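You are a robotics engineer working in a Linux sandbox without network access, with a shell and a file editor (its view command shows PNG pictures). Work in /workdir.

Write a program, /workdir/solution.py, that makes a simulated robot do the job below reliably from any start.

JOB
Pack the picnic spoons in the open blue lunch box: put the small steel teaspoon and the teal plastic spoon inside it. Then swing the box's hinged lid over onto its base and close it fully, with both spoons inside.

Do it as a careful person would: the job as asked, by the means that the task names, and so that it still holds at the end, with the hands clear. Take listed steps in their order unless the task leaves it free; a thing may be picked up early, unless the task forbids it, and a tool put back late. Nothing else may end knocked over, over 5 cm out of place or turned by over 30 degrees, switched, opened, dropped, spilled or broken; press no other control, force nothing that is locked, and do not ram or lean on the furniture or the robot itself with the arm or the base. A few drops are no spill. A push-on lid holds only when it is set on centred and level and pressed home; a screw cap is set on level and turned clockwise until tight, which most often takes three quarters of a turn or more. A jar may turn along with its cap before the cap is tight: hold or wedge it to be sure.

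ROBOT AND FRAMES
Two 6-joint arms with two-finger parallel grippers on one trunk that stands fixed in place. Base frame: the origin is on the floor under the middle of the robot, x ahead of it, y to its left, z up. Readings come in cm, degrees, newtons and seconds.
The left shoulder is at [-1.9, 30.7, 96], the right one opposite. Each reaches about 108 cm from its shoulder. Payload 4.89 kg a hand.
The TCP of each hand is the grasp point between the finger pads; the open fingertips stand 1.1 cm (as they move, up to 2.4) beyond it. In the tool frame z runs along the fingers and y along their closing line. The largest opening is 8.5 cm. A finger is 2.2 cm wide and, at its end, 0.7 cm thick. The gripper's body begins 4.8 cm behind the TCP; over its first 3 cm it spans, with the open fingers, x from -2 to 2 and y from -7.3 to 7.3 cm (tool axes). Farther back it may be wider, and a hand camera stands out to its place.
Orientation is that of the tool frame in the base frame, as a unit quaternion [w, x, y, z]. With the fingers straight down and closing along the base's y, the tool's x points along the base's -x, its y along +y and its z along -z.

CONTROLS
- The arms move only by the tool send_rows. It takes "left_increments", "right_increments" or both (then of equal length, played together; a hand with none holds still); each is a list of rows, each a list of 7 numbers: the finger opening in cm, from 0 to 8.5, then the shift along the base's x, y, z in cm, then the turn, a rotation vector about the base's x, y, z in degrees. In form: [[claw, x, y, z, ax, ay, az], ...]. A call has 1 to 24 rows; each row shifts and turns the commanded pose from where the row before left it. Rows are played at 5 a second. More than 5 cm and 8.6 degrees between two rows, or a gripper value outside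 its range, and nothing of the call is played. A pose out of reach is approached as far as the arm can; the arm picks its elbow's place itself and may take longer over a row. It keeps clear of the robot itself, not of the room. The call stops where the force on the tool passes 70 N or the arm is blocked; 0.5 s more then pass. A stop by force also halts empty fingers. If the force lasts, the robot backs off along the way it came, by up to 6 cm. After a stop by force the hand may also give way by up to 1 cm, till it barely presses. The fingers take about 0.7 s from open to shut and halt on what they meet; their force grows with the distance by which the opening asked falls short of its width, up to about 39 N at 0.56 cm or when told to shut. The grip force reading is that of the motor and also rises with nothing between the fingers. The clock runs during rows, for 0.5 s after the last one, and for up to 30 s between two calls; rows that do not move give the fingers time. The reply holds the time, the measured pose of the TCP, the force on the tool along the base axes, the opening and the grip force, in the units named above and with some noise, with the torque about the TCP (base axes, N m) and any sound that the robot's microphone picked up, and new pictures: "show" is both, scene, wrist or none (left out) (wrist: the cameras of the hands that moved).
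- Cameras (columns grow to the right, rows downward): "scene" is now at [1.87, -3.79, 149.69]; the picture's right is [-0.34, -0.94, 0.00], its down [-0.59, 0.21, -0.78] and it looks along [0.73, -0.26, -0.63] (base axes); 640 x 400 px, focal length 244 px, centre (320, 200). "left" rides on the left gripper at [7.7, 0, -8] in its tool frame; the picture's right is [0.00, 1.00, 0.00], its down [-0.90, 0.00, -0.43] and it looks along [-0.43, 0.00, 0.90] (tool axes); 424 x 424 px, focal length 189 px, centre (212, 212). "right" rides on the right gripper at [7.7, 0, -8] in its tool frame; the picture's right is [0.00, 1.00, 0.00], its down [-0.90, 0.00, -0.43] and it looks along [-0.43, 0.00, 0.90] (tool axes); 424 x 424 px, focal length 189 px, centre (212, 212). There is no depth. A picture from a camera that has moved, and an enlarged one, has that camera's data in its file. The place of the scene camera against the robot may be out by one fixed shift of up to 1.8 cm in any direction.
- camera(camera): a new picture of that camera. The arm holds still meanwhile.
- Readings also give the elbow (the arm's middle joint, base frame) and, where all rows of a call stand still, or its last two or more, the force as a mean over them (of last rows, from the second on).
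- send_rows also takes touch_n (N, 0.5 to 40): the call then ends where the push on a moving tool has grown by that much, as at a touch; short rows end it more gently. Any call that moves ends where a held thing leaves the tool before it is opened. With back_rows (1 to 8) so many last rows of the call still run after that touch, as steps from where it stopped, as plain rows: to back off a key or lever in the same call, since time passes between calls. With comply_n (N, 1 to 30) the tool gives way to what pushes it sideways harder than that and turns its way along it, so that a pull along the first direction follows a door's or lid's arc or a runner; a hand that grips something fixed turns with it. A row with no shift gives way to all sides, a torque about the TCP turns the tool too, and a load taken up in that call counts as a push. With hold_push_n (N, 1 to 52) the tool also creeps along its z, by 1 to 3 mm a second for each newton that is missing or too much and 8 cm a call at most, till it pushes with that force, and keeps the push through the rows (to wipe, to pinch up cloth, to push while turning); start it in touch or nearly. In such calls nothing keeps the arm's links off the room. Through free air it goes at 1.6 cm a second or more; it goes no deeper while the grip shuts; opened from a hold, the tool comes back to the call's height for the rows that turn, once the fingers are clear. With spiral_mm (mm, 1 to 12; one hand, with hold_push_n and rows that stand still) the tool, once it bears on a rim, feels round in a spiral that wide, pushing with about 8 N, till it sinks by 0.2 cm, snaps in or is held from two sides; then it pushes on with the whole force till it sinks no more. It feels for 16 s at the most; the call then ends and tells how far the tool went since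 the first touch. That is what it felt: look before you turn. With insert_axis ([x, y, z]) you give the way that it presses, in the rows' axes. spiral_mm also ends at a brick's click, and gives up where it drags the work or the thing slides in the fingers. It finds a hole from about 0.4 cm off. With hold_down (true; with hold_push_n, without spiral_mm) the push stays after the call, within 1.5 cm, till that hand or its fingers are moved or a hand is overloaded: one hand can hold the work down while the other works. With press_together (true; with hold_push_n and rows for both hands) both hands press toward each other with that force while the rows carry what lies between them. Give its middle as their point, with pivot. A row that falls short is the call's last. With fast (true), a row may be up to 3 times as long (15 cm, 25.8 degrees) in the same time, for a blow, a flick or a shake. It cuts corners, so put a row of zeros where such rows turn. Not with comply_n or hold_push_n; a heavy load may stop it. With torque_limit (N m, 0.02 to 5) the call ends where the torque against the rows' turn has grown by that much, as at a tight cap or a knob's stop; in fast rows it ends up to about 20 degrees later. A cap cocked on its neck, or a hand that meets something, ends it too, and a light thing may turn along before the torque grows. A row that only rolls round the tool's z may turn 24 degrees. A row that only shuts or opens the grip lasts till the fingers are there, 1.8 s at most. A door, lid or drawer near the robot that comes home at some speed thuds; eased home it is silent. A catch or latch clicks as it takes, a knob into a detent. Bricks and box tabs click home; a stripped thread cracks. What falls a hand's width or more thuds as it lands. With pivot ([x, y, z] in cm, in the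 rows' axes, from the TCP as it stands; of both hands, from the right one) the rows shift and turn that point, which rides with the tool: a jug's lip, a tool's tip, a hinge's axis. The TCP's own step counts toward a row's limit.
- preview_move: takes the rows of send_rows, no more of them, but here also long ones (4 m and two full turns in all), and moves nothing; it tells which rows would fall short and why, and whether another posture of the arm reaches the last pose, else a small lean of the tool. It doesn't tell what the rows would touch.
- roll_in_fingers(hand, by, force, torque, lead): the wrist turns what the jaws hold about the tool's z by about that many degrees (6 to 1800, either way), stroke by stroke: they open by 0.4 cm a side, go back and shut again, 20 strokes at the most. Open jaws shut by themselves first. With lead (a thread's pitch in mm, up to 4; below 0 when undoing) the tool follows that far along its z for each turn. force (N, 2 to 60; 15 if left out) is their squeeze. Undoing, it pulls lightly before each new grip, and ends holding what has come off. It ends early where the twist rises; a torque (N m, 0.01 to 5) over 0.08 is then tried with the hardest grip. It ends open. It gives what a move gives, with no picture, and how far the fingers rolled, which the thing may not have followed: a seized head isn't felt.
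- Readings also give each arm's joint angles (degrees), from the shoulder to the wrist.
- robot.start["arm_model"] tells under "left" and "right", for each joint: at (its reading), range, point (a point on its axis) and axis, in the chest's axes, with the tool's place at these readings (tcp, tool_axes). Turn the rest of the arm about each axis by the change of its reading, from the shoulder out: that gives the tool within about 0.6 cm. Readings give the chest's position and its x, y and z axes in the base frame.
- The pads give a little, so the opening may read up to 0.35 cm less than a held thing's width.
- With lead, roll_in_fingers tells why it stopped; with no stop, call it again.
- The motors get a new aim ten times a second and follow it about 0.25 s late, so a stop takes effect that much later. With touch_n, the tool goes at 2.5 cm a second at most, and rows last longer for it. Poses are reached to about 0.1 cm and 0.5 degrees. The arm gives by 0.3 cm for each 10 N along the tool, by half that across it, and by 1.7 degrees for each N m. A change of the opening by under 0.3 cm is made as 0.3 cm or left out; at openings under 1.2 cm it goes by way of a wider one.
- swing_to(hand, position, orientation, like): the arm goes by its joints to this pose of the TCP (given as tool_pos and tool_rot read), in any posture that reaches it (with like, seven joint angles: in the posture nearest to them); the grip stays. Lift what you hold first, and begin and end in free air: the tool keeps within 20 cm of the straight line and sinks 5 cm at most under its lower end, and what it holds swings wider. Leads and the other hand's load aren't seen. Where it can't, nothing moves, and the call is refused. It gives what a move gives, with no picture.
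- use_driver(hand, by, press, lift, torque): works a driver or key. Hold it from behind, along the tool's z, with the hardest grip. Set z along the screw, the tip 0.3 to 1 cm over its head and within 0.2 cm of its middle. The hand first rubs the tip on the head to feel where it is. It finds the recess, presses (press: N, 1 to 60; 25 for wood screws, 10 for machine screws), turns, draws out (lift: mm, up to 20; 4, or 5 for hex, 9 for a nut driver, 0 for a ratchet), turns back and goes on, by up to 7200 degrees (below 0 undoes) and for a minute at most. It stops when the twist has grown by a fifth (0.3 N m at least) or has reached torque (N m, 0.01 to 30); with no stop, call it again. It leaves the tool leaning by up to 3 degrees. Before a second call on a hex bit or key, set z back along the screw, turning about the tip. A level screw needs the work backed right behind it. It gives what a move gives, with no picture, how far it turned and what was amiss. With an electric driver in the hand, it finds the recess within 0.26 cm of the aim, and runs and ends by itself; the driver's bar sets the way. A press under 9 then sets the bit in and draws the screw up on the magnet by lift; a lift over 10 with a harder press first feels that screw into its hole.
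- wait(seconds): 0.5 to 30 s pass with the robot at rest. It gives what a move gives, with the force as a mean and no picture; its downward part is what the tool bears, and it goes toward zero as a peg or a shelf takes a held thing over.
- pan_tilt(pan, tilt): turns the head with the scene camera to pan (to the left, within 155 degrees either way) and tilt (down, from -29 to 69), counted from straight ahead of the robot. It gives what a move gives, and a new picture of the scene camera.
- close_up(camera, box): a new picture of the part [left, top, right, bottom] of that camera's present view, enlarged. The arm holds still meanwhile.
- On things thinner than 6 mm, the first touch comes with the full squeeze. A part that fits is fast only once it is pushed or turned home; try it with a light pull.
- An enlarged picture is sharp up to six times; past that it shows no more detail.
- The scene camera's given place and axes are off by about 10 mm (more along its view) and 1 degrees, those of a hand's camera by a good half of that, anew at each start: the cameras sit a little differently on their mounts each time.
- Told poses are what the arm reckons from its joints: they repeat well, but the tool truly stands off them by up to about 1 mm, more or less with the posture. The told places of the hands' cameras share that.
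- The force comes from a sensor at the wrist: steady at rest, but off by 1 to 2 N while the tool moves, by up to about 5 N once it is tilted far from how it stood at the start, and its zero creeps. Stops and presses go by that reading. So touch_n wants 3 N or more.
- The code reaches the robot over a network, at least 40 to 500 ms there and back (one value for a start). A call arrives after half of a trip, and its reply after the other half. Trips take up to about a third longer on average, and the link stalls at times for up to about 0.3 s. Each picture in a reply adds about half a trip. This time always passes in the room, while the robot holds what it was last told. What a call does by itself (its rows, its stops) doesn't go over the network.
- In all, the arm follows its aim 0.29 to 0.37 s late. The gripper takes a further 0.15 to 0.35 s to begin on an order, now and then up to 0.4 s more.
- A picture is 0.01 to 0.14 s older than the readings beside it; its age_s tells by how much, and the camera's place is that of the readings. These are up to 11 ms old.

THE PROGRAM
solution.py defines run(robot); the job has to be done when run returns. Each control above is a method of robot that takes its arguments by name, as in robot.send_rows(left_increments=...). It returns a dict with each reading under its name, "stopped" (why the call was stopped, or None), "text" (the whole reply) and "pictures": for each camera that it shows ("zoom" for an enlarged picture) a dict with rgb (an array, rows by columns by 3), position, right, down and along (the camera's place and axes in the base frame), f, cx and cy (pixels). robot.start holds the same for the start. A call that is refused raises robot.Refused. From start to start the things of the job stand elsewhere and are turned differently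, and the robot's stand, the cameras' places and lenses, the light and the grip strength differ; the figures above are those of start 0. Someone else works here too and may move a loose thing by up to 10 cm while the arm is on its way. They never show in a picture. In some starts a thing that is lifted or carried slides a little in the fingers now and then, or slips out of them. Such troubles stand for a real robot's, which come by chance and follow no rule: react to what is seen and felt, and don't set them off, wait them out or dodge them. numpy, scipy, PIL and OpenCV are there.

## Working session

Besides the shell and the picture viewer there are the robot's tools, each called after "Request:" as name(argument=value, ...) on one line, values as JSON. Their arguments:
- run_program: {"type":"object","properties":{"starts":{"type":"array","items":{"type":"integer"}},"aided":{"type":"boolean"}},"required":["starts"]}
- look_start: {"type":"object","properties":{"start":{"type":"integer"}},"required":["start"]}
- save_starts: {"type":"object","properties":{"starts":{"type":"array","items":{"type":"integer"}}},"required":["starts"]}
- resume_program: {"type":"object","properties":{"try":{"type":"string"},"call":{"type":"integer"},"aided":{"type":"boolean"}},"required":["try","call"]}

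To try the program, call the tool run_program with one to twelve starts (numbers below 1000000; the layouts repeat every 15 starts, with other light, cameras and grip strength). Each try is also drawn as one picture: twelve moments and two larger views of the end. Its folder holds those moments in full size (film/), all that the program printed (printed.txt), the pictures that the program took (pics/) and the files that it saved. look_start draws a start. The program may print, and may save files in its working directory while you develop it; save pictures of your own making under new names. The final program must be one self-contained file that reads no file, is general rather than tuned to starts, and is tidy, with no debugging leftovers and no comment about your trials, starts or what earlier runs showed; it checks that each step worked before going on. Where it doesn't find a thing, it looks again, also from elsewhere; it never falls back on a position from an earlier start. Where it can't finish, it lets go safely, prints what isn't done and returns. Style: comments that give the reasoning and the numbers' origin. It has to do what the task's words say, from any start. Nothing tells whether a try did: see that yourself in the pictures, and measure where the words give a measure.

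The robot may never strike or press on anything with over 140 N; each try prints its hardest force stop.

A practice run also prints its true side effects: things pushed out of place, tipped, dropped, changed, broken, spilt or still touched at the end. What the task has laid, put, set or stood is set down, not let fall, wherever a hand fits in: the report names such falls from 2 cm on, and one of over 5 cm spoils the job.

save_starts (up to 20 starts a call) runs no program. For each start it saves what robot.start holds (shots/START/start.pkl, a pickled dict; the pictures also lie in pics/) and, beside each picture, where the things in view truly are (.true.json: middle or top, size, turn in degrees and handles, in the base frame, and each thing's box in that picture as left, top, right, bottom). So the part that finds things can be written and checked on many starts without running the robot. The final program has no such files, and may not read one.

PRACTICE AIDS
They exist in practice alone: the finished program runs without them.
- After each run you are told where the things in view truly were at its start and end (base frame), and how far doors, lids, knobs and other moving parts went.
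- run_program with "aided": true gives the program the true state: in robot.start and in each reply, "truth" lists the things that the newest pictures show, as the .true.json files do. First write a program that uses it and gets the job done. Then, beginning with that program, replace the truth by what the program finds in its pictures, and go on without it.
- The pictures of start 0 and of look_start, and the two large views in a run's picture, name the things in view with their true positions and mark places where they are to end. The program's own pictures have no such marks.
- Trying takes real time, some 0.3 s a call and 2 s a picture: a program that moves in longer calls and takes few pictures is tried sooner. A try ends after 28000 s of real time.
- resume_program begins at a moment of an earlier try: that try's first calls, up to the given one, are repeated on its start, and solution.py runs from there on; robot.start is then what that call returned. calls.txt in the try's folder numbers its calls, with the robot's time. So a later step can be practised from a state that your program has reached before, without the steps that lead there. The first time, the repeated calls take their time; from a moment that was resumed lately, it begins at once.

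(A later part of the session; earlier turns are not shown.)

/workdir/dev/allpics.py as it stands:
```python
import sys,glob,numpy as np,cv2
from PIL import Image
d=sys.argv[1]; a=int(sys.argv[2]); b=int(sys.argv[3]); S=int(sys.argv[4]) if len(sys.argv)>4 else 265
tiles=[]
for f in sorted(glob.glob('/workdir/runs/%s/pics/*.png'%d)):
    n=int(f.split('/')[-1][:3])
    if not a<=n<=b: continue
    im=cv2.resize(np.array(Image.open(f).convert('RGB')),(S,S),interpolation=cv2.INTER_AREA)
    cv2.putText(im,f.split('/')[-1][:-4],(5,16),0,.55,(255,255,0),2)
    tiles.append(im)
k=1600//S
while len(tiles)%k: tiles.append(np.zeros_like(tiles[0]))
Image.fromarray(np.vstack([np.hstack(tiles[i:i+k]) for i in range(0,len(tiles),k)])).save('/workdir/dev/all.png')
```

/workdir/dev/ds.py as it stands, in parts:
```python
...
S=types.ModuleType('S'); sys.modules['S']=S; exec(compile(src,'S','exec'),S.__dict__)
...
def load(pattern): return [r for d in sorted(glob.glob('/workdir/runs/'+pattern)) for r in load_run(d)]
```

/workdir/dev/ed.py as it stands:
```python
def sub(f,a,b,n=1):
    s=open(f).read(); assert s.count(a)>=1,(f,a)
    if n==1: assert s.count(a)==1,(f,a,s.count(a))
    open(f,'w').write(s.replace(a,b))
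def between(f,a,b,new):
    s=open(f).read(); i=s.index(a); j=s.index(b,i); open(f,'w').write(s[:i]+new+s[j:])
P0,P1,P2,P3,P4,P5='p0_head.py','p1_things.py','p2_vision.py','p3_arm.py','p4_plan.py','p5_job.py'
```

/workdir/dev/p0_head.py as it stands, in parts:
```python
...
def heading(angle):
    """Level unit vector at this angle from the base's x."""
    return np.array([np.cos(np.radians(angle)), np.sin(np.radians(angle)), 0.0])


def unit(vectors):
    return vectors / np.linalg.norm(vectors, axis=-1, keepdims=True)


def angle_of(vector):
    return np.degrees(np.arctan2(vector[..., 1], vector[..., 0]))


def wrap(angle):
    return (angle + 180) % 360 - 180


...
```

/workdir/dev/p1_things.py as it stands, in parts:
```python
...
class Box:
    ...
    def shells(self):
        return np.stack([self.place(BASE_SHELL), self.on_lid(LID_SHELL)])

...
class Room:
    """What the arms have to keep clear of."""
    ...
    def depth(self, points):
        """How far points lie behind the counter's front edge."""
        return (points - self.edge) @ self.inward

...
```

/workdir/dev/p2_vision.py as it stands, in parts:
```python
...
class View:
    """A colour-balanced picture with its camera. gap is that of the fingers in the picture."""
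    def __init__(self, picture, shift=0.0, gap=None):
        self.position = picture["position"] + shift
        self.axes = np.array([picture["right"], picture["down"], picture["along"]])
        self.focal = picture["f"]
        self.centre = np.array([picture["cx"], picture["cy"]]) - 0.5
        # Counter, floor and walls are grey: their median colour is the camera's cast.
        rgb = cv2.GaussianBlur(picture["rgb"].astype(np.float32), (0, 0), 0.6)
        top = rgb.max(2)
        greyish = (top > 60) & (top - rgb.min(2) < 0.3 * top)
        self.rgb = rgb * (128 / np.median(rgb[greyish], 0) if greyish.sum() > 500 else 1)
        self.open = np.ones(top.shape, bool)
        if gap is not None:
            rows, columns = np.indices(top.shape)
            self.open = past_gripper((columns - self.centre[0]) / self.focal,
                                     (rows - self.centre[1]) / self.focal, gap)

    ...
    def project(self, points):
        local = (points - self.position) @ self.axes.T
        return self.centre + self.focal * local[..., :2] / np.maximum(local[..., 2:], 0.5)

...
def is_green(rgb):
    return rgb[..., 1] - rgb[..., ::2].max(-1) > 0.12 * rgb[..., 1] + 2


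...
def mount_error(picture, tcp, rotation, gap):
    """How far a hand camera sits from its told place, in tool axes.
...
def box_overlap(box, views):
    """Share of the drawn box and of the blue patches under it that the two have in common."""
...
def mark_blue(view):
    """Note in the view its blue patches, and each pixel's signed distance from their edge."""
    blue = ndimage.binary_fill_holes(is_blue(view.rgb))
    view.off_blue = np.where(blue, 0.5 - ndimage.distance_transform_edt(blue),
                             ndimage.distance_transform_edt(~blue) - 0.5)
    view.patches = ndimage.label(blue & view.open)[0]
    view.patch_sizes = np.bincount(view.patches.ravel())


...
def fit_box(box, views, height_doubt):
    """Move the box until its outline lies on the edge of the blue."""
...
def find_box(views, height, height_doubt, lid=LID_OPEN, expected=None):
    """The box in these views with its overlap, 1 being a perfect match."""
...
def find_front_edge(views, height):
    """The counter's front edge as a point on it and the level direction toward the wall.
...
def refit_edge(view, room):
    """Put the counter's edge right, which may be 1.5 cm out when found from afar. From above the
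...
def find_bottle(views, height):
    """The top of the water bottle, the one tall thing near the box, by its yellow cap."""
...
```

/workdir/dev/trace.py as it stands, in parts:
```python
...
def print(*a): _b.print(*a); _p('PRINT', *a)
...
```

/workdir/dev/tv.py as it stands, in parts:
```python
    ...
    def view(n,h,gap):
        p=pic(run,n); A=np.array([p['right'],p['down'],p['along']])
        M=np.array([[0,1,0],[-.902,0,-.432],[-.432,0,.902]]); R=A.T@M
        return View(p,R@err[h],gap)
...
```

```bash
cd /workdir/dev; python allpics.py 034_start139 1 30 400; cat ds.py; cat ../runs/034_start139/pics/011_left.json
```

```text
"""Dataset of hand views with truth, rebuilt from run folders."""
import re, glob, json, os, pickle, numpy as np
from PIL import Image
src=''.join(open(f'/workdir/dev/{p}').read() for p in ('p0_head.py','p1_things.py','p2_vision.py','p3_arm.py','p4_plan.py','p5_job.py'))
import types, sys
S=types.ModuleType('S'); sys.modules['S']=S; exec(compile(src,'S','exec'),S.__dict__)
num=r'-?\d+\.?\d*(?:e-?\d+)?'
def nums(s): return [float(x) for x in re.findall(num,s)]
def load_run(d):
    if os.path.exists(d+'/views.pkl'):
        out=[]
        with open(d+'/views.pkl','rb') as f:
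            while True:
                try: out.append(pickle.load(f))
                except EOFError: break
        for r in out: r['run']=os.path.basename(d)
        return out
    pics=[p for p in sorted(glob.glob(d+'/pics/*.png')) if not os.path.basename(p).startswith('000')]
    L=open(d+'/trace.txt').read().split('\n')
    truth={}; mount={}; gap={'left':8.5,'right':8.5}; out=[]; k=0; step=''; edge=None; cur=None
    for l in L:
        m=re.match(r'\s+#(\d+) (.*)',l)
        if m:
            if cur is not None: cur['truth']=dict(truth); cur=None
            if m[2].startswith('camera'):
                h=m[2].split()[1]; p=pics[k]; k+=1; assert h in p,(p,l)
                j=json.load(open(p[:-3]+'json')); pic={a:np.array(b) if isinstance(b,list) else b for a,b in j.items()}
                pic['rgb']=np.array(Image.open(p).convert('RGB'))
                R=np.array([pic['right'],pic['down'],pic['along']]).T@S.CAMERA_AXES
                last=h
                if h in mount:
                    cur=dict(run=os.path.basename(d),n=int(m[1]),hand=h,pic=pic,shift=R@mount[h],gap=gap[h],R=R,tcp=pic['position']-R@S.CAMERA_AT,step=step,file=p,other=None,held=0.3<gap[h]<1.5)
                    out.append(cur)
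            else:
                h='left' if ' l n' in l else 'right'; gap[h]=float(re.search(r'gap (\S+)',l)[1])
        elif 'mount_error' in l: mount[last]=np.array(nums(l)[:3])
        elif 'find_front_edge' in l and 'None' not in l: edge=nums(l)
        elif 'TRUE' in l:
            name=l.split('TRUE ')[1].split(' [')[0]; truth[name]=nums(l)
        elif l and l[0]!=' ': step=l.split()[0]
    for r in out:
        r.setdefault('truth',dict(truth)); r['edge']=edge
    return out
def view(r):
    v=S.View(r['pic'],r['shift'],r['gap'])
    if r['other'] is not None: v.hide(*r['other'])
    return v
def true_box(r):
    t=r['truth'].get('lunch box') or r['truth'].get('lunch boxT')
    if t is None: return None
    lid=r['truth'].get('lunch box lid')
    return S.Box(np.array([t[0],t[1],91.0]),t[3]-90,lid[3] if lid else 105)
def true_spoon(r,kind):
    t=r['truth'].get('teaspoon' if kind is S.STEEL else 'teal plastic spoon')
    return None if t is None else S.Spoon(kind,np.array(t[:3]),t[3])
def load(pattern): return [r for d in sorted(glob.glob('/workdir/runs/'+pattern)) for r in load_run(d)]
{"position": [35.9, 38.17, 127.84], "right": [0.5715, 0.8205, 0.0139], "down": [0.382, -0.281, 0.8804], "along": [0.7263, -0.4978, -0.474], "f": 189.3, "cx": 212.0, "cy": 212.0, "age_s": 0.038}
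```

View /workdir/dev/all.png

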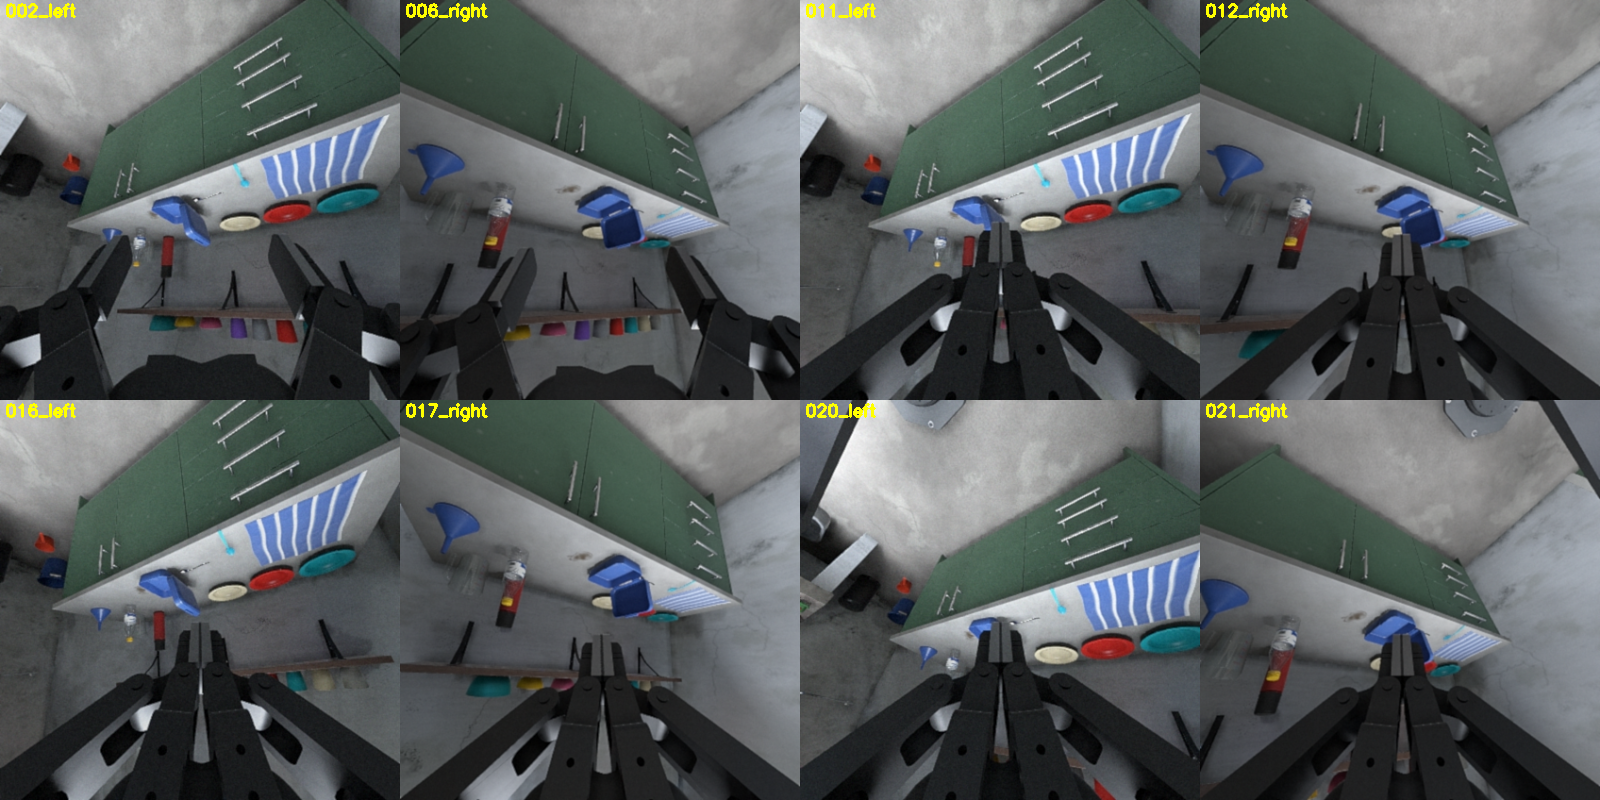

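```bash
cd /workdir/dev; cat > t50.py <<'EOF'
# replay the survey from the pictures of any run
from ds import *
np.set_printoptions(precision=2,suppress=True)
def pic(p):
    j=json.load(open(p[:-3]+'json')); q={a:np.array(b) if isinstance(b,list) else b for a,b in j.items()}
    q['rgb']=np.array(Image.open(p).convert('RGB')); return q
def tool(q):
    R=np.array([q['right'],q['down'],q['along']]).T@S.CAMERA_AXES
    return q['position']-R@S.CAMERA_AT,R
def survey_views(d,n=1):
    ps=[p for p in sorted(glob.glob(d+'/pics/*.png')) if not os.path.basename(p).startswith('000')]
    mount=[]
    for p in ps[:2]:
        q=pic(p); mount.append(S.mount_error(q,*tool(q),8.5))
    out=[]
    for k in range(n):
        vs=[]
        for h in (0,1):
            q=pic(ps[2+2*k+h]); vs.append(S.View(q,tool(q)[1]@mount[h],0.0))
        out.append(vs)
    return mount,out
if __name__=='__main__':
    d=glob.glob('/workdir/runs/'+sys.argv[1])[0]
    mount,V=survey_views(d,3); print(mount); tiles=[]
    true=S.Box(np.array([92.3,-13.3,91.0]),-11-90)
    for vs in V:
        box,ov=S.find_box(vs,90.0,10.0); print(box,ov,'true overlap',S.box_overlap(true,vs),S.find_front_edge(vs,box.origin[2]))
        b2=S.fit_box(true,vs,10); print('  from true',b2,S.box_overlap(b2,vs))
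        for v in vs:
            im=v.rgb.clip(0,255).astype(np.uint8); im[v.patches>0]=im[v.patches>0]//2+np.uint8([0,120,120]); im[~v.open]//=2
            im=S.cv2.resize(im,None,fx=2,fy=2)
            for b,c in ((box,(255,0,0)),(true,(255,255,0))):
                for sh in b.shells(): S.cv2.polylines(im,[S.cv2.convexHull(np.int32(v.project(sh)*2+.5))],True,c,1)
            tiles.append(im[250:620,150:680])
    Image.fromarray(np.vstack([np.hstack(tiles[0::2]),np.hstack(tiles[1::2])])).save('z.png')
EOF
python t50.py '034_start139'
```

```text
[array([-0.5 , -0.05,  0.4 ]), array([ 0.55, -0.1 ,  0.25])]
Box(origin=array([ 88.96, -12.7 ,  93.51]), yaw=np.float64(33.124285659144135), lid=np.float64(105.20286291899957)) 0.5600669736291335 true overlap 0.8091560948703805 (array([77.26,  0.  , 93.51]), array([ 1.  , -0.05,  0.  ]))
  from true Box(origin=array([ 93.18, -13.3 ,  91.44]), yaw=np.float64(-100.76559219536362), lid=np.float64(106.18083977014759)) 0.8894409937888199
Box(origin=array([ 92.78, -13.51,  91.57]), yaw=np.float64(257.65873358891537), lid=np.float64(103.92646487952052)) 0.9181818181818182 true overlap 0.8756906077348067 None
  from true Box(origin=array([ 92.67, -13.53,  91.56]), yaw=np.float64(-102.4125182690267), lid=np.float64(104.09711998153523)) 0.913136601618277
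Box(origin=array([137.97,  44.84,  61.07]), yaw=np.float64(-68.30429507489173), lid=np.float64(109.14014525043486)) 0.40546496253856323 true overlap 0.0 (array([104.78,   0.  ,  61.07]), array([ 1.  , -0.05,  0.  ]))
  from true Box(origin=array([ 92.3, -13.3,  91. ]), yaw=np.float64(-101.0), lid=np.float64(105.0)) 0.0
```

View /workdir/dev/z.png

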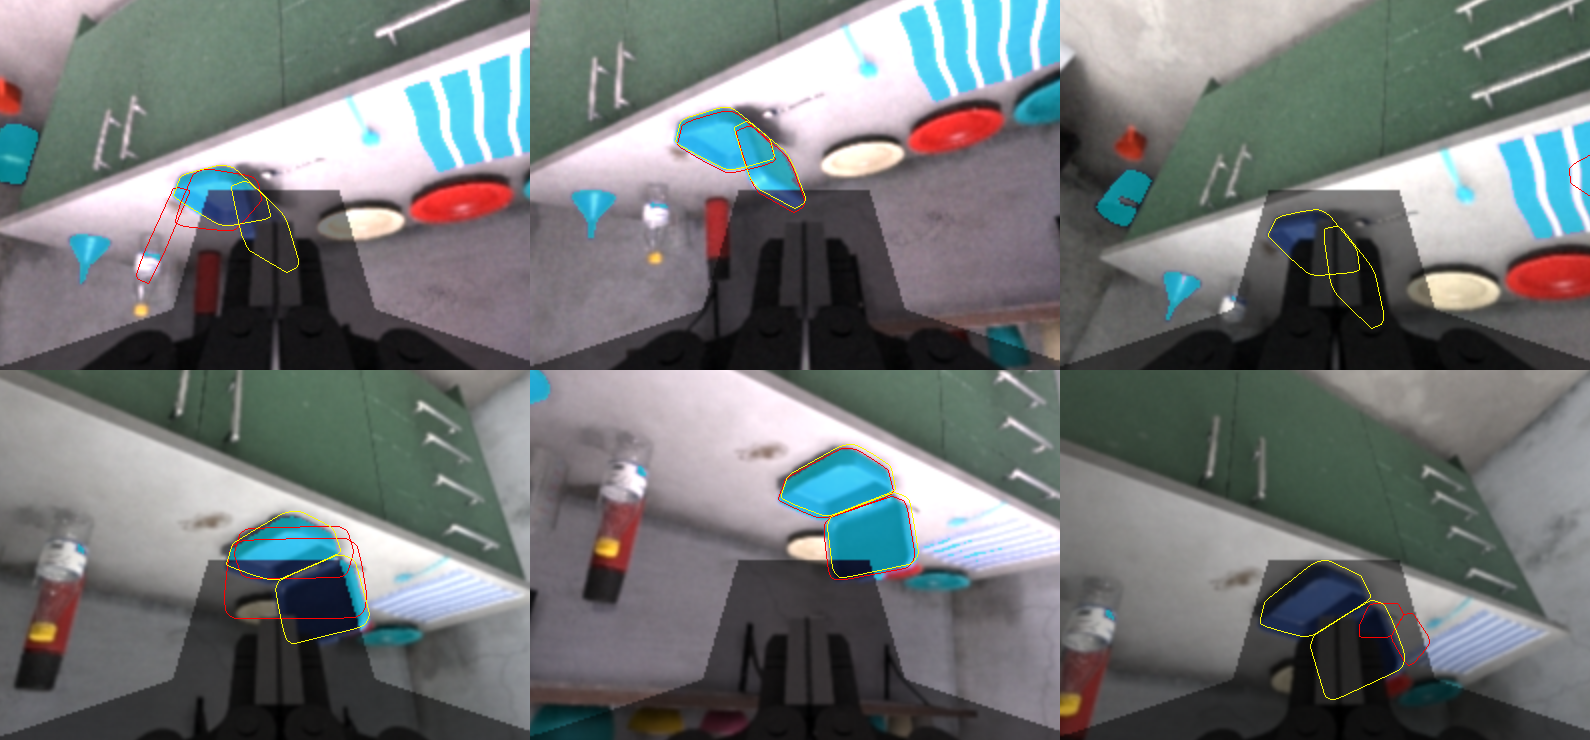

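```bash
cd /workdir/dev; ls ../shots | wc -l; ls ../runs | wc -l; cat > t51.py <<'EOF'
from t50 import *
cv2=S.cv2
def old(rgb):
    top=rgb.max(2); g=(top>60)&(top-rgb.min(2)<0.3*top); return np.median(rgb[g],0),g
for n in ('011_left','012_right','016_left','017_right','020_left','021_right'):
    rgb=cv2.GaussianBlur(pic('/workdir/runs/034_start139/pics/%s.png'%n)['rgb'].astype(np.float32),(0,0),.6)
    m,g=old(rgb); gr=S.is_green(rgb); c=np.median(rgb[gr],0); b=c/m*128
    print(n,'median',m,m/m.mean(),'cupboard raw',c,'share of greyish that is cupboard %.2f'%((g&gr).sum()/g.sum()),'greenness %.3f'%((b[1]-b[::2].max()-2)/b[1]),'chroma median',np.median(rgb[g]/rgb[g].mean(1,keepdims=True),0))
EOF
python t51.py
```

```text
15
138
011_left median [87.91 98.56 94.57] [0.94 1.05 1.01] cupboard raw [68.63 92.02 78.08] share of greyish that is cupboard 0.11 greenness 0.099 chroma median [0.97 1.01 1.  ]
012_right median [ 99.07 101.66 104.18] [0.97 1.   1.03] cupboard raw [61.3  81.61 68.82] share of greyish that is cupboard 0.16 greenness 0.158 chroma median [0.96 1.   1.01]
016_left median [81.01 90.47 86.95] [0.94 1.05 1.01] cupboard raw [65.69 88.74 75.06] share of greyish that is cupboard 0.10 greenness 0.104 chroma median [0.96 1.01 1.01]
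017_right median [86.22 93.74 91.66] [0.95 1.04 1.01] cupboard raw [62.56 82.8  70.02] share of greyish that is cupboard 0.14 greenness 0.117 chroma median [0.96 1.   1.02]
020_left median [103.62 108.   110.22] [0.97 1.01 1.03] cupboard raw [64.14 86.23 72.83] share of greyish that is cupboard 0.08 greenness 0.153 chroma median [0.98 1.   1.  ]
021_right median [117.44 120.49 123.29] [0.98 1.   1.02] cupboard raw [57.2  75.78 63.97] share of greyish that is cupboard 0.10 greenness 0.150 chroma median [0.97 1.   1.01]
```

```bash
cd /workdir/dev; cat > t52.py <<'EOF'
from t50 import *
cv2=S.cv2
from collections import defaultdict
def old(rgb):
    top=rgb.max(2); g=(top>60)&(top-rgb.min(2)<0.3*top); m=np.median(rgb[g],0); return m/m.mean()
def new(rgb,lim=0.3):
    top=rgb.max(2); g=rgb[(top>60)&(top-rgb.min(2)<lim*top)]; m=np.median(g/g.mean(1,keepdims=True),0); return m/m.mean()
seen=set(); dev=defaultdict(list); green=defaultdict(list); casts=[]
for d in sorted(glob.glob('/workdir/runs/*'))[::-1]:
    s=d.split('_start')[1]
    if s in seen or not os.path.exists(d+'/pics'): continue
    seen.add(s)
    for h in ('left','right'):
        G=defaultdict(list)
        ps=sorted(glob.glob(d+'/pics/*%s.png'%h))
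        if len(ps)<4: continue
        for i,p in enumerate(ps):
            rgb=cv2.GaussianBlur(np.array(Image.open(p).convert('RGB')).astype(np.float32),(0,0),.6)[::2,::2]
            for k,f in (('old',old),('new',new),('new.2',lambda r:new(r,.2))):
                m=f(rgb); G[k].append(m)
                if i in (1,2):
                    b=rgb/m; q=(b[...,1]-b[...,::2].max(-1))/(b[...,1]+1); gr=(q>0.07)&(b[...,1]>35)
                    if gr.sum()>1000: green[k].append(np.median(q[gr]))
        casts.append(np.median(G['new'],0))
        for k in G: dev[k]+=list(np.ptp(np.array(G[k])/np.median(G['new'],0),axis=1))
print(len(seen)); print('casts',np.min(casts,0),np.max(casts,0))
for k in dev: print(k,'dev pct 50/90/99/max',np.percentile(dev[k],[50,90,99,100])*100,'green min/5/50',np.percentile(green[k],[0,5,50])*100)
EOF
time python t52.py
```

```text
56
casts [0.95 0.98 0.89] [1.1  1.03 1.05]
old dev pct 50/90/99/max [ 1.52  4.14  7.04 21.98] green min/5/50 [10.48 13.28 16.31]
new dev pct 50/90/99/max [0.49 2.71 4.25 7.59] green min/5/50 [12.96 13.97 15.86]
new.2 dev pct 50/90/99/max [0.58 2.71 5.7  7.97] green min/5/50 [13.18 14.24 16.69]
real	0m38.165s
user	0m37.275s
sys	0m0.644s
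```

```bash
cd /workdir/dev; head -30 edge.py; echo ----; for f in t37 t38 t39 t40; do echo "## $f"; head -20 $f.py | cut -c1-220; done; ls ../shots ../shots/0 ../shots/0/pics; python -c "
import json;print(json.dumps(json.load(open('/workdir/shots/0/pics/000_scene.true.json')))[:2500])"
```

```text
import json
from pk import *
exec(open('p0_head.py').read()+open('p1_things.py').read()+open('p2_vision.py').read())
np.set_printoptions(precision=1,suppress=True)
from scipy import stats
for s in range(15):
    S=pickle.load(open(f'../shots/{s}/start.pkl','rb')); P=[]
    for h in HANDS:
        v=View(S['pictures'][h],gap=8.5); g=ndimage.binary_opening(is_green(v.rgb),iterations=2)
        for c in range(20,404,4):
            r=np.nonzero(g[:,c])[0]
            if len(r)>4 and r[-1]<238: P.append(v.at_height([c,r[-1]+.5],88))
    P=np.array(P)
    if len(P)<10: print(s,'none'); continue
    m,c,_,_=stats.theilslopes(P[:,0],P[:,1]); n=np.array([1,-m,0])/np.hypot(1,m)
    T={t['name']:t for t in json.load(open(f'../shots/{s}/pics/000_scene.true.json'))['things']}
    d=lambda p:round(float((np.array(p)-[c,0,0])@n),1)
    lid=T['lunch box lid']; piv=np.array(lid['pivot']); fr=(piv-lid['centre'])*[1,1,0]; fr/=np.linalg.norm(fr)
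    print(s,len(P),'edge',round(c,1),round(float(angle_of(n)),1),'box',d(piv+7*fr),'behind lid',d(piv-9*fr),'catch',d(piv+12*fr),'spoons',[d(T[k]['centre']) for k in('teaspoon','teal plastic spoon') if k in T], d(T['lid']['centre']) if 'lid' in T else '')
ims=[]
for s in (17,19):
    v=View(pic(f'007_start{s}','scene')); im=pic(f'007_start{s}','scene')['rgb'].copy()
    c,a={17:(53.3,1),19:(74,0)}[s]
    ims.append(im)
sheet(ims,2,'/workdir/v/a.png')
----
## t37
from t12 import *
import collections
S.cv2.setNumThreads(1)
def one(d):
    T=collections.defaultdict(list); B=collections.defaultdict(list)
    for r in load_run(d):
        if r['edge'] is None or true_box(r) is None or r['held']: continue
        sp=tspoon(r,S.TEAL); v=view(r); box=true_box(r)
        if box.lid<90: continue
        m=v.cover(*box.shells())&v.open; m=S.ndimage.binary_erosion(m,iterations=6)
        if m.sum()>500 and (sp is None or np.linalg.norm(sp.middle-box.origin)>18):
            c=v.rgb[m]; c=c[(c[:,1]-c[:,0]>0.2*c[:,1]+5)]
            if len(c)>100: B[r['hand']].append(np.percentile(c[:,2]/c[:,1],[1,50]))
        if sp is None or np.linalg.norm(sp.middle-v.position)>55 or visible(v,box,sp)<0.9 or abs(sp.middle[2]-91.9)>.5: continue
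        px=v.project(sp.along(np.linspace(3.6,5.8,7))); c=np.median([S.sample(v.rgb[...,k],px) for k in range(3)],axis=1)
        if c[1]-c[0]>0.15*c[1]: T[r['hand']].append([(c[1]-c[0])/c[1],c[2]/c[1]])
    return [(d.split('/')[-1],h,*np.median(T[h],0),*np.min(T[h],0),np.max(T[h],0)[1],*(np.median(B[h],0) if B[h] else [np.nan]*2)) for h in T]
ds=[d for d in sorted(glob.glob('/workdir/runs/*')) if os.path.exists(d+'/views.pkl') and int(d.split('/')[-1][:3])>=11]
seen={}; [seen.setdefault(d.split('start')[1],d) for d in ds[::-1]]
with Pool(2) as p: R=sum(p.map(one,list(seen.values())),[])
## t38
from t12 import *
import cv2
tiles=[]
for r in load('032_start131'):
    if r['edge'] is None or r['n']>62: continue
    sp=tspoon(r,S.TEAL); v=view(r); x,y=v.project(sp.middle).astype(int)
    print(r['n'],r['hand'],r['step'],v.position,x,y,v.sees(sp.spine()).mean().round(1))
    if 0<x<424 and 0<y<424:
        im=(v.rgb*(0.6+0.4*v.open[...,None])).clip(0,255).astype(np.uint8); cv2.circle(im,(x,y),30,(255,0,0)); cv2.putText(im,str(r['n']),(5,30),0,1,(255,255,0),2)
        tiles.append(cv2.resize(im,(260,260)))
Image.fromarray(np.hstack(tiles[:6])).save('z.png')
## t39
# coverage of one search sweep, simulated without pictures
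from tp import *
from t12 import visible
from multiprocessing import Pool
def one(a):
    s,gap=a
    room,_=layout(s); room.edge=room.edge+0.5*room.inward
    class A:
        def __init__(s): s.p=dict(S.PARKED); s.gap={'left':gap,'right':gap}
        def pose(s,h): return s.p[h]
    J=S.Job.__new__(S.Job); J.arms=A(); J.room=room; J.spoons={}; J.plan=S.Planner(room,J.spoons); J.held=None; J.packed=set(); J.demand={}; J.random=np.random.default_rng(s); J.worker='right'
    def travel(h,p): J.arms.p=dict(S.PARKED); J.arms.p[h]=p
    def look(h):
        p=J.arms.p[h]; R=S.rotation_of(p); ax=S.CAMERA_AXES@R.T
        return S.View(dict(position=p[:3]+R@S.CAMERA_AT,right=ax[0],down=ax[1],along=ax[2],f=189,cx=212,cy=212,rgb=np.zeros((424,424,3),np.uint8)),0,gap)
    V=[]
    def fs(view,kind,middle,half,*a):
        if kind is S.TEAL: V.append((view,middle,half))
        return S.Spoon(kind,middle,0)
    J.travel=travel; J.look=look; S.find_spoon=fs
## t40
from tp import *
room,sps=layout(11); room.edge=room.edge+0.5*room.inward; P=S.Planner(room,{})
for y in (12,34):
  for half,ranges in ((15,(40,46)),(17,(30,37,45))):
    o=[]
    for ang in range(0,360,60):
        m=room.edge+18*room.inward+y*np.cross(S.UP,room.inward)+2*S.heading(ang); m[2]=91.7
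        pts=S.level_grid(m,half,half).reshape(-1,3)
        c,p=P.viewpoint('left',pts,ranges,S.PARKED['left'],S.hand_balls(0),0)
        R=S.rotation_of(p); ax=S.CAMERA_AXES@R.T
        v=S.View(dict(position=p[:3]+R@S.CAMERA_AT,right=ax[0],down=ax[1],along=ax[2],f=189,cx=212,cy=212,rgb=np.zeros((424,424,3),np.uint8)),0,0)
        o.append('%d:%d/9,%.1f'%(c,v.sees(pts).sum(),v.sees(sps[1].spine()).mean()))
    print(y,half,*o)
../shots:
0
1
10
11
12
13
14
2
3
4
5
6
7
8
9

../shots/0:
pics
start.pkl

../shots/0/pics:
000_left.json
000_left.png
000_left.true.json
000_right.json
000_right.png
000_right.true.json
000_scene.json
000_scene.png
000_scene.true.json
{"time_s": 0.0, "things": [{"name": "teaspoon", "centre": [73.6, -5.1, 91.7], "size": [14.0, 2.9, 1.4], "yaw": -99.0, "tilt": 0, "foot_top_z": [91.0, 92.4], "handles": [[73.9, -3.2, 91.7]], "box": [242, 203, 273, 211]}, {"name": "lunch box", "top": [69.8, -27.3, 91.4], "size": [18.2, 11.0], "yaw": 123.0}, {"name": "teal plastic spoon", "centre": [58.9, 21.0, 91.7], "size": [14.4, 3.1, 1.3], "yaw": -127.0, "tilt": 0, "foot_top_z": [91.0, 92.3], "box": [147, 253, 189, 269]}, {"name": "lunch box lid", "centre": [60.4, -33.3, 102.0], "handles": [[60.2, -33.5, 109.1]], "moves": "turns", "axis": [0.54, -0.84, 0.0], "pivot": [63.9, -31.1, 95.4], "now": 105.0, "shut_open": [0.0, 105.0], "box": [315, 160, 364, 217]}, {"name": "lid", "centre": [82.7, -44.5, 112.0], "size": [3.2, 3.2, 1.3], "yaw": -177.0, "tilt": 0, "foot_top_z": [111.3, 112.6]}, {"name": "lunch box", "centre": [69.8, -27.3, 93.1], "size": [21.0, 13.8, 4.3], "yaw": 123.0, "tilt": 0, "foot_top_z": [91.0, 95.3], "box": [285, 176, 330, 222]}]}
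```

```bash
cd /workdir/dev; cat > t53.py <<'EOF'
# survey over the first pair of every start so far
from t50 import *
from multiprocessing import Pool
S.cv2.setNumThreads(1)
def truebox(s):
    T={t['name']:t for t in json.load(open(f'../shots/{s%15}/pics/000_scene.true.json'))['things']}
    lid=T['lunch box lid']; piv=np.array(lid['pivot']); fr=S.unit((piv-lid['centre'])*[1,1,0])
    return S.Box(np.append((piv+7*fr)[:2],91),S.angle_of(fr))
def one(d):
    s=int(d.split('_start')[1]); t=truebox(s)
    try: vs=survey_views(d)[1][0]
    except Exception as e: return None
    if np.linalg.norm(vs[0].position-[35.9,38.2,127.8])>3: return None
    b,ov=S.find_box(vs,90.,10.); E=[]
    for th in (0.12,0.08,0.06):
        S.is_green=lambda rgb: rgb[..., 1] - rgb[..., ::2].max(-1) > th * rgb[..., 1] + 2
        e=S.find_front_edge(vs,91.); E+= [e[0][0],S.angle_of(e[1])] if e else [np.nan]*2
    bt=S.find_bottle(vs,91.)
    return [s%15,s,ov,*(b.origin-t.origin),S.wrap(b.yaw-t.yaw),*E,*(bt[:2] if bt is not None else [np.nan]*2)]
if __name__=='__main__':
    seen={}
    for d in sorted(glob.glob('/workdir/runs/*')):
        if glob.glob(d+'/pics/00[1-4]_left.png'): seen[d.split('_start')[1]]=d
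    with Pool(2) as p: R=np.array(sorted(r for r in p.map(one,list(seen.values())) if r))
    np.save(sys.argv[1],R)
    for r in R: print('%2d %3d ov %.2f d %5.1f %5.1f %5.1f yaw %4.0f | edge %5.1f %4.1f  %5.1f %4.1f  %5.1f %4.1f | bottle %5.1f %5.1f'%tuple(r)) if 'v' in sys.argv else None
    print(len(R),'ov',np.percentile(R[:,2],[0,5,50]),'pos',np.percentile(np.linalg.norm(R[:,3:6],axis=1),[50,95,100]),'yaw',np.percentile(abs(R[:,6]),[50,95,100]))
    for c in (7,9,11):
        dev=np.concatenate([R[R[:,0]==l][:,c:c+2]-np.nanmedian(R[R[:,0]==l][:,c:c+2],0) for l in range(15)]); print('edge mean',np.nanmean(R[:,c]),'sd',np.nanstd(dev,0),'max',np.nanmax(abs(dev),0),'missing',np.isnan(R[:,c]).sum())
EOF
time python t53.py old.npy
cat > e.py <<'EOF'
from ed import *
between(P2,"        # Counter, floor and walls are grey","        self.open = np.ones",'''        # Counter, floor and walls are grey, so their median tint is the camera's cast. It is taken
        # apart from the brightness; else whatever is of middling brightness would decide it.
        self.rgb = cv2.GaussianBlur(picture["rgb"].astype(np.float32), (0, 0), 0.6)
        top = self.rgb.max(2)
        greys = self.rgb[(top > 60) & (top - self.rgb.min(2) < 0.3 * top)]
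        if len(greys) > 500:
            light = greys.mean(1, keepdims=True)
            self.rgb *= 128 / np.median(light) / np.median(greys / light, 0)
''')
sub(P2,'''    view.patches = ndimage.label(blue & view.open)[0]
    view.patch_sizes = np.bincount(view.patches.ravel())
''','''    view.patches = ndimage.label(blue)[0]
    view.patch_sizes = np.bincount(view.patches.ravel(), view.open.ravel())
''')
EOF
python e.py; python t53.py new.npy v; python t50.py 034_start139
```

```text
56 ov [0.56 0.63 0.93] pos [0.63 2.17 4.15] yaw [  0.87 161.19 164.21]
edge mean 60.38932617365596 sd [0.4  0.28] max [1.37 0.96] missing 0
edge mean 60.6527198513819 sd [0.41 0.46] max [1.88 2.78] missing 0
edge mean 60.815995723885386 sd [0.35 0.28] max [2.06 0.8 ] missing 0
 0  30 ov 0.94 d   0.4   0.1   0.4 yaw    0 | edge  55.2  2.8   55.5  2.8   55.6  2.8 | bottle  83.0 -44.5
 0  45 ov 0.93 d  -0.4   0.5   0.3 yaw    2 | edge  54.4  3.1   54.4  2.8   54.6  2.8 | bottle  82.0 -43.7
 0 105 ov 0.94 d   0.1  -0.3   0.2 yaw   -0 | edge  54.9  2.8   55.2  2.8   55.3  2.8 | bottle  81.8 -44.9
 0 135 ov 0.93 d   0.2   0.5   0.2 yaw    1 | edge  54.9  3.1   55.1  3.0   55.1  3.0 | bottle  81.9 -44.1
 1   1 ov 0.94 d  -0.1  -0.1   0.2 yaw    2 | edge  57.3  7.5   57.1  7.6   57.2  7.5 | bottle  87.1 -33.1
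 1  46 ov 0.95 d   0.3  -0.0  -0.2 yaw    1 | edge  57.7  7.5   57.9  7.4   57.3  7.4 | bottle  87.2 -34.0
 1 106 ov 0.94 d  -0.2   0.1   0.0 yaw    1 | edge  57.2  6.6   57.1  6.6   57.1  6.6 | bottle  85.7 -34.0
 1 136 ov 0.94 d   0.1  -0.2  -0.0 yaw    1 | edge  57.4  6.5   57.0  6.6   57.0  6.6 | bottle  84.9 -34.4
 2   2 ov 0.95 d   0.1   0.0  -0.4 yaw    1 | edge  53.1  2.4   53.4  2.2   53.5  2.2 | bottle  80.2 -41.4
 2  47 ov 0.94 d   0.4   0.3  -0.1 yaw    0 | edge  53.7  2.5   54.0  2.4   54.0  2.4 | bottle  81.2 -41.2
 2 107 ov 0.95 d   0.4  -0.1  -0.1 yaw    1 | edge  53.6  2.1   53.9  2.0   54.1  2.0 | bottle  80.6 -41.4
 2 122 ov 0.96 d   0.3   0.2  -0.5 yaw    0 | edge  53.6  2.4   53.8  2.3   53.9  2.3 | bottle  80.3 -41.1
 2 137 ov 0.94 d  -0.4  -0.4  -0.5 yaw   -0 | edge  53.4  1.4   53.7  1.4   53.8  1.4 | bottle  78.9 -41.7
 3   3 ov 0.92 d   0.4  -0.0  -0.0 yaw   -0 | edge  66.0  6.1   66.8  6.0   66.8  6.0 | bottle  95.5 -41.9
 3  48 ov 0.90 d   0.7  -0.4   0.1 yaw   -1 | edge  65.9  5.9   66.7  5.8   67.0  5.7 | bottle  97.6 -42.0
 3 108 ov 0.91 d  -0.3  -0.1   0.3 yaw   -0 | edge  65.9  5.9   66.3  5.9   66.4  5.9 | bottle  94.6 -41.3
 3 138 ov 0.92 d   0.3   0.6   0.3 yaw    0 | edge  66.1  6.0   66.7  6.1   66.9  6.1 | bottle  96.4 -40.7
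 4  49 ov 0.93 d  -0.1  -0.1   0.2 yaw    1 | edge  79.0 -2.9   79.8 -3.0   79.9 -3.1 | bottle 102.1 -49.3
 4  64 ov 0.93 d   0.1  -0.1  -0.1 yaw    2 | edge  78.2 -2.5   78.7 -3.0   79.4 -3.1 | bottle 102.5 -49.1
 4 109 ov 0.93 d  -0.1   0.1  -0.3 yaw    2 | edge  78.7 -3.2   79.3 -3.5   79.4 -3.5 | bottle  99.0 -49.0
 4 124 ov 0.89 d   0.4   0.7   1.2 yaw    4 | edge  80.4 -3.5   81.2 -3.8   81.7 -3.8 | bottle 102.3 -48.5
 4 139 ov 0.90 d   0.9  -0.2   0.5 yaw    0 | edge  76.2  0.9   79.3 -2.6   80.0 -2.8 | bottle 105.8 -49.6
 5  50 ov 0.91 d   0.2  -0.7   0.6 yaw    2 | edge  60.1  5.4   60.3  5.3   60.5  5.3 | bottle  90.4 -43.4
 5 110 ov 0.94 d   0.2   0.5   0.4 yaw    1 | edge  60.1  5.2   60.5  5.1   60.6  5.1 | bottle  90.0 -42.8
 5 125 ov 0.93 d   0.1  -0.1   0.0 yaw    0 | edge  60.1  4.9   60.6  4.9   60.6  5.0 | bottle  88.5 -43.2
 5 140 ov 0.93 d   0.5   0.1   0.1 yaw    2 | edge  60.2  5.0   60.5  5.0   60.7  5.0 | bottle  89.5 -43.2
 6   6 ov 0.91 d  -0.3   0.1   0.8 yaw   -1 | edge  54.2  2.5   54.2  2.4   54.4  2.4 | bottle  81.0 -43.7
 6  51 ov 0.91 d   0.0   0.0   0.4 yaw    0 | edge  54.0  3.0   54.1  2.9   54.4  2.9 | bottle  82.1 -43.7
 6 111 ov 0.92 d   0.4  -0.7  -0.2 yaw   -0 | edge  54.0  3.2   54.4  3.0   54.5  2.9 | bottle  81.8 -44.7
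 6 141 ov 0.92 d  -0.2  -0.1   0.2 yaw   -1 | edge  53.8  2.7   54.1  2.6   54.2  2.6 | bottle  80.6 -44.0
 7   7 ov 0.92 d   0.3  -0.1   0.1 yaw    0 | edge  61.0  1.9   61.4  1.9   61.5  1.9 | bottle  87.8 -46.1
 7  52 ov 0.94 d   0.5   0.2   0.0 yaw    0 | edge  61.4  1.8   61.6  1.8   61.8  1.9 | bottle  88.5 -46.0
 7 112 ov 0.92 d   0.2  -0.6   0.2 yaw    0 | edge  60.9  2.2   61.3  2.2   61.5  2.2 | bottle  88.4 -46.5
 7 142 ov 0.93 d   0.2  -0.3   0.5 yaw    0 | edge  60.9  2.4   61.4  2.4   61.3  2.3 | bottle  89.8 -46.0
 8   8 ov 0.96 d   0.5   0.5  -0.4 yaw    0 | edge  54.6 -1.1   54.8 -1.2   54.9 -1.2 | bottle  79.0 -47.4
 8  53 ov 0.92 d  -0.8   0.1   0.1 yaw    0 | edge  54.2 -1.2   54.4 -1.2   54.4 -1.2 | bottle  78.3 -47.3
 8 113 ov 0.91 d   0.1   0.4   0.5 yaw   -0 | edge  54.2 -1.3   54.5 -1.3   54.6 -1.3 | bottle  77.8 -47.2
 9  39 ov 0.89 d   0.0  -0.4   0.4 yaw    1 | edge  58.8  6.9   59.5  6.7   59.7  6.7 | bottle  88.9 -32.6
 9 114 ov 0.91 d   0.1  -0.2   0.0 yaw    1 | edge  59.5  6.6   59.8  6.7   59.9  6.6 | bottle  88.5 -32.3
 9 129 ov 0.88 d   0.0  -0.4   0.2 yaw    1 | edge  59.0  6.2   59.7  6.2   59.7  6.3 | bottle  88.2 -32.2
10  10 ov 0.93 d  -0.2  -0.3   0.1 yaw    1 | edge  56.3 -0.7   56.6 -0.5   57.5 -0.4 | bottle  80.8 -51.8
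10  40 ov 0.95 d   1.0  -0.8  -0.2 yaw    1 | edge  57.1 -0.1   57.3 -0.3   57.4 -0.3 | bottle  82.9 -52.8
10 115 ov 0.94 d  -0.2  -0.5   0.6 yaw    0 | edge  56.7 -0.4   57.0 -0.4   57.0 -0.4 | bottle  81.5 -52.0
10 130 ov 0.93 d   0.2  -0.0   0.3 yaw    1 | edge  56.4 -0.0   57.0 -0.6   57.1 -0.6 | bottle  81.0 -51.7
11  41 ov 0.95 d   0.0  -0.2   0.2 yaw    1 | edge  60.4  3.3   60.7  3.4   60.9  3.4 | bottle  87.8 -36.0
11 116 ov 0.94 d   0.4  -0.7  -0.2 yaw    3 | edge  60.2  3.9   60.5  3.9   60.7  3.9 | bottle  87.8 -36.3
11 131 ov 0.93 d  -0.1  -0.3   0.9 yaw   -1 | edge  60.5  3.9   60.9  3.9   61.0  3.9 | bottle  90.8 -35.3
12  42 ov 0.92 d  -0.4   0.0   0.3 yaw   -1 | edge  71.8  6.2   72.4  6.2   72.7  6.2 | bottle 100.3 -43.5
12 117 ov 0.94 d   0.4  -0.0  -0.0 yaw    1 | edge  72.3  7.1   72.5  7.2   72.7  7.2 | bottle 102.7 -43.4
12 132 ov 0.89 d   1.0  -0.1   0.0 yaw    0 | edge  71.1  7.1   72.3  7.0   72.5  6.9 | bottle 104.6 -43.8
13  13 ov 0.95 d   0.1   0.1  -0.0 yaw   -0 | edge  57.2 -0.9   57.4 -1.0   57.6 -1.0 | bottle  82.1 -32.8
13  43 ov 0.94 d   0.4  -0.6   0.0 yaw   -0 | edge  57.4 -0.6   57.6 -0.6   57.7 -0.6 | bottle  83.0 -33.3
13 118 ov 0.94 d  -0.9   0.3   0.1 yaw   -0 | edge  56.6 -0.8   56.8 -0.8   56.9 -0.9 | bottle  79.1 -28.9
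14  14 ov 0.93 d   0.1  -0.6  -0.1 yaw    0 | edge  56.1 -3.2   56.4 -3.1   56.6 -3.1 | bottle  78.2 -55.8
14  44 ov 0.94 d  -0.2  -0.3   0.2 yaw    0 | edge  56.1 -3.0   56.6 -3.0   56.7 -3.0 | bottle  78.1 -55.6
14 119 ov 0.93 d   0.4   0.4   0.1 yaw   -0 | edge  56.3 -3.0   56.7 -3.0   56.8 -3.0 | bottle  79.5 -55.6
56 ov [0.88 0.89 0.93] pos [0.55 0.99 1.43] yaw [0.57 2.09 3.78]
edge mean 60.29092817497378 sd [0.48 0.59] max [2.54 3.76] missing 0
edge mean 60.69126955873067 sd [0.35 0.28] max [1.84 0.82] missing 0
edge mean 60.834055634374 sd [0.32 0.26] max [1.79 0.79] missing 0
[array([-0.5 , -0.05,  0.4 ]), array([ 0.55, -0.1 ,  0.25])]
Box(origin=array([ 93.09, -13.34,  91.48]), yaw=np.float64(258.8277823546496), lid=np.float64(106.39914968926492)) 0.8958852867830424 true overlap 0.8128106018774158 (array([75.68,  0.  , 91.48]), array([1.  , 0.02, 0.  ]))
  from true Box(origin=array([ 93.08, -13.37,  91.49]), yaw=np.float64(-100.92323611187852), lid=np.float64(105.94094794502654)) 0.8925465838509317
Box(origin=array([ 92.68, -13.51,  91.63]), yaw=np.float64(257.39766410754396), lid=np.float64(104.05699473217919)) 0.9049676025917927 true overlap 0.8625231053604436 (array([76.68,  0.  , 91.63]), array([ 1.  , -0.02,  0.  ]))
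  from true Box(origin=array([ 92.75, -13.44,  91.58]), yaw=np.float64(-102.33732739860064), lid=np.float64(103.82620541226883)) 0.9019654841802492
Box(origin=array([116.56,  40.53,  77.43]), yaw=np.float64(-20.173039084688227), lid=np.float64(110.59551263263421)) 0.3932126696832579 true overlap 0.0 (array([87.49,  0.  , 77.43]), array([1.  , 0.01, 0.  ]))
  from true Box(origin=array([ 92.3, -13.3,  91. ]), yaw=np.float64(-101.0), lid=np.float64(105.0)) 0.0
real	0m37.093s
user	1m3.451s
sys	0m6.660s
```

```bash
cd /workdir/dev; cat > e.py <<'EOF'
from ed import *
sub(P2,"> 0.12 * rgb[..., 1] + 2","> 0.06 * rgb[..., 1] + 2")
EOF
python e.py; cat > t54.py <<'EOF'
from t53 import *
R=np.load('new.npy')
def one(d):
    s=int(d.split('_start')[1]); r=R[R[:,1]==s][0]; mount,_=survey_views(d); out=[]
    ps=[p for p in sorted(glob.glob(d+'/pics/*.png')) if not os.path.basename(p).startswith('000')][4:]
    for p in ps:
        q=pic(p); v=S.View(q,tool(q)[1]@mount['right' in p],3.2)
        room=S.Room(np.array([r[11],0,91.]),S.heading(r[12]),91.,truebox(s)); r0=S.replace(room)
        S.refit_edge(v,room)
        if room.edge is not r0.edge: out.append(r0.depth(room.edge))
    vs=survey_views(d)[1][0]; a=S.find_bottle(vs,91.)
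    for v in vs: v.open[:]=True
    b=S.find_bottle(vs,91.)
    return s,np.median(out) if out else np.nan,a,b
seen={}
for d in sorted(glob.glob('/workdir/runs/*')):
    if glob.glob(d+'/pics/00[1-4]_left.png') and int(d.split('_start')[1]) in R[:,1]: seen[d.split('_start')[1]]=d
with Pool(2) as p: X=p.map(one,list(seen.values()))
e=np.array([x[1] for x in X]); print('true edge behind survey edge',np.nanpercentile(e,[0,10,50,90,100]))
for s,_,a,b in X:
    if np.linalg.norm(a-b)>.3: print(s%15,s,a,b)
EOF
python t54.py; grep -h -o '"name": "lid", "centre": [^]]*]' ../shots/{13,4,12,9,1}/pics/*scene.true.json; for s in 13 4 12; do python -c "
import json,glob
for f in glob.glob('../shots/$s/pics/*.true.json'):
    print($s,[t['centre'] for t in json.load(open(f))['things'] if t['name']=='lid'])"; done
```

```text
true edge behind survey edge [-2.5 -0.8 -0.4  0.   0.5]
9 39 [ 88.94 -32.55 112.  ] [ 89.08 -31.64 112.  ]
13 13 [ 82.14 -32.81 112.  ] [ 82.01 -32.29 112.  ]
9 114 [ 88.53 -32.26 112.  ] [ 88.54 -31.91 112.  ]
13 118 [ 79.1  -28.87 112.  ] [ 80.67 -32.35 112.  ]
"name": "lid", "centre": [82.4, -32.3, 112.0]
13 [[82.4, -32.3, 112.0]]
13 [[82.4, -32.3, 112.0]]
13 [[82.4, -32.3, 112.0]]
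4 []
4 []
4 []
12 []
12 []
12 []
```

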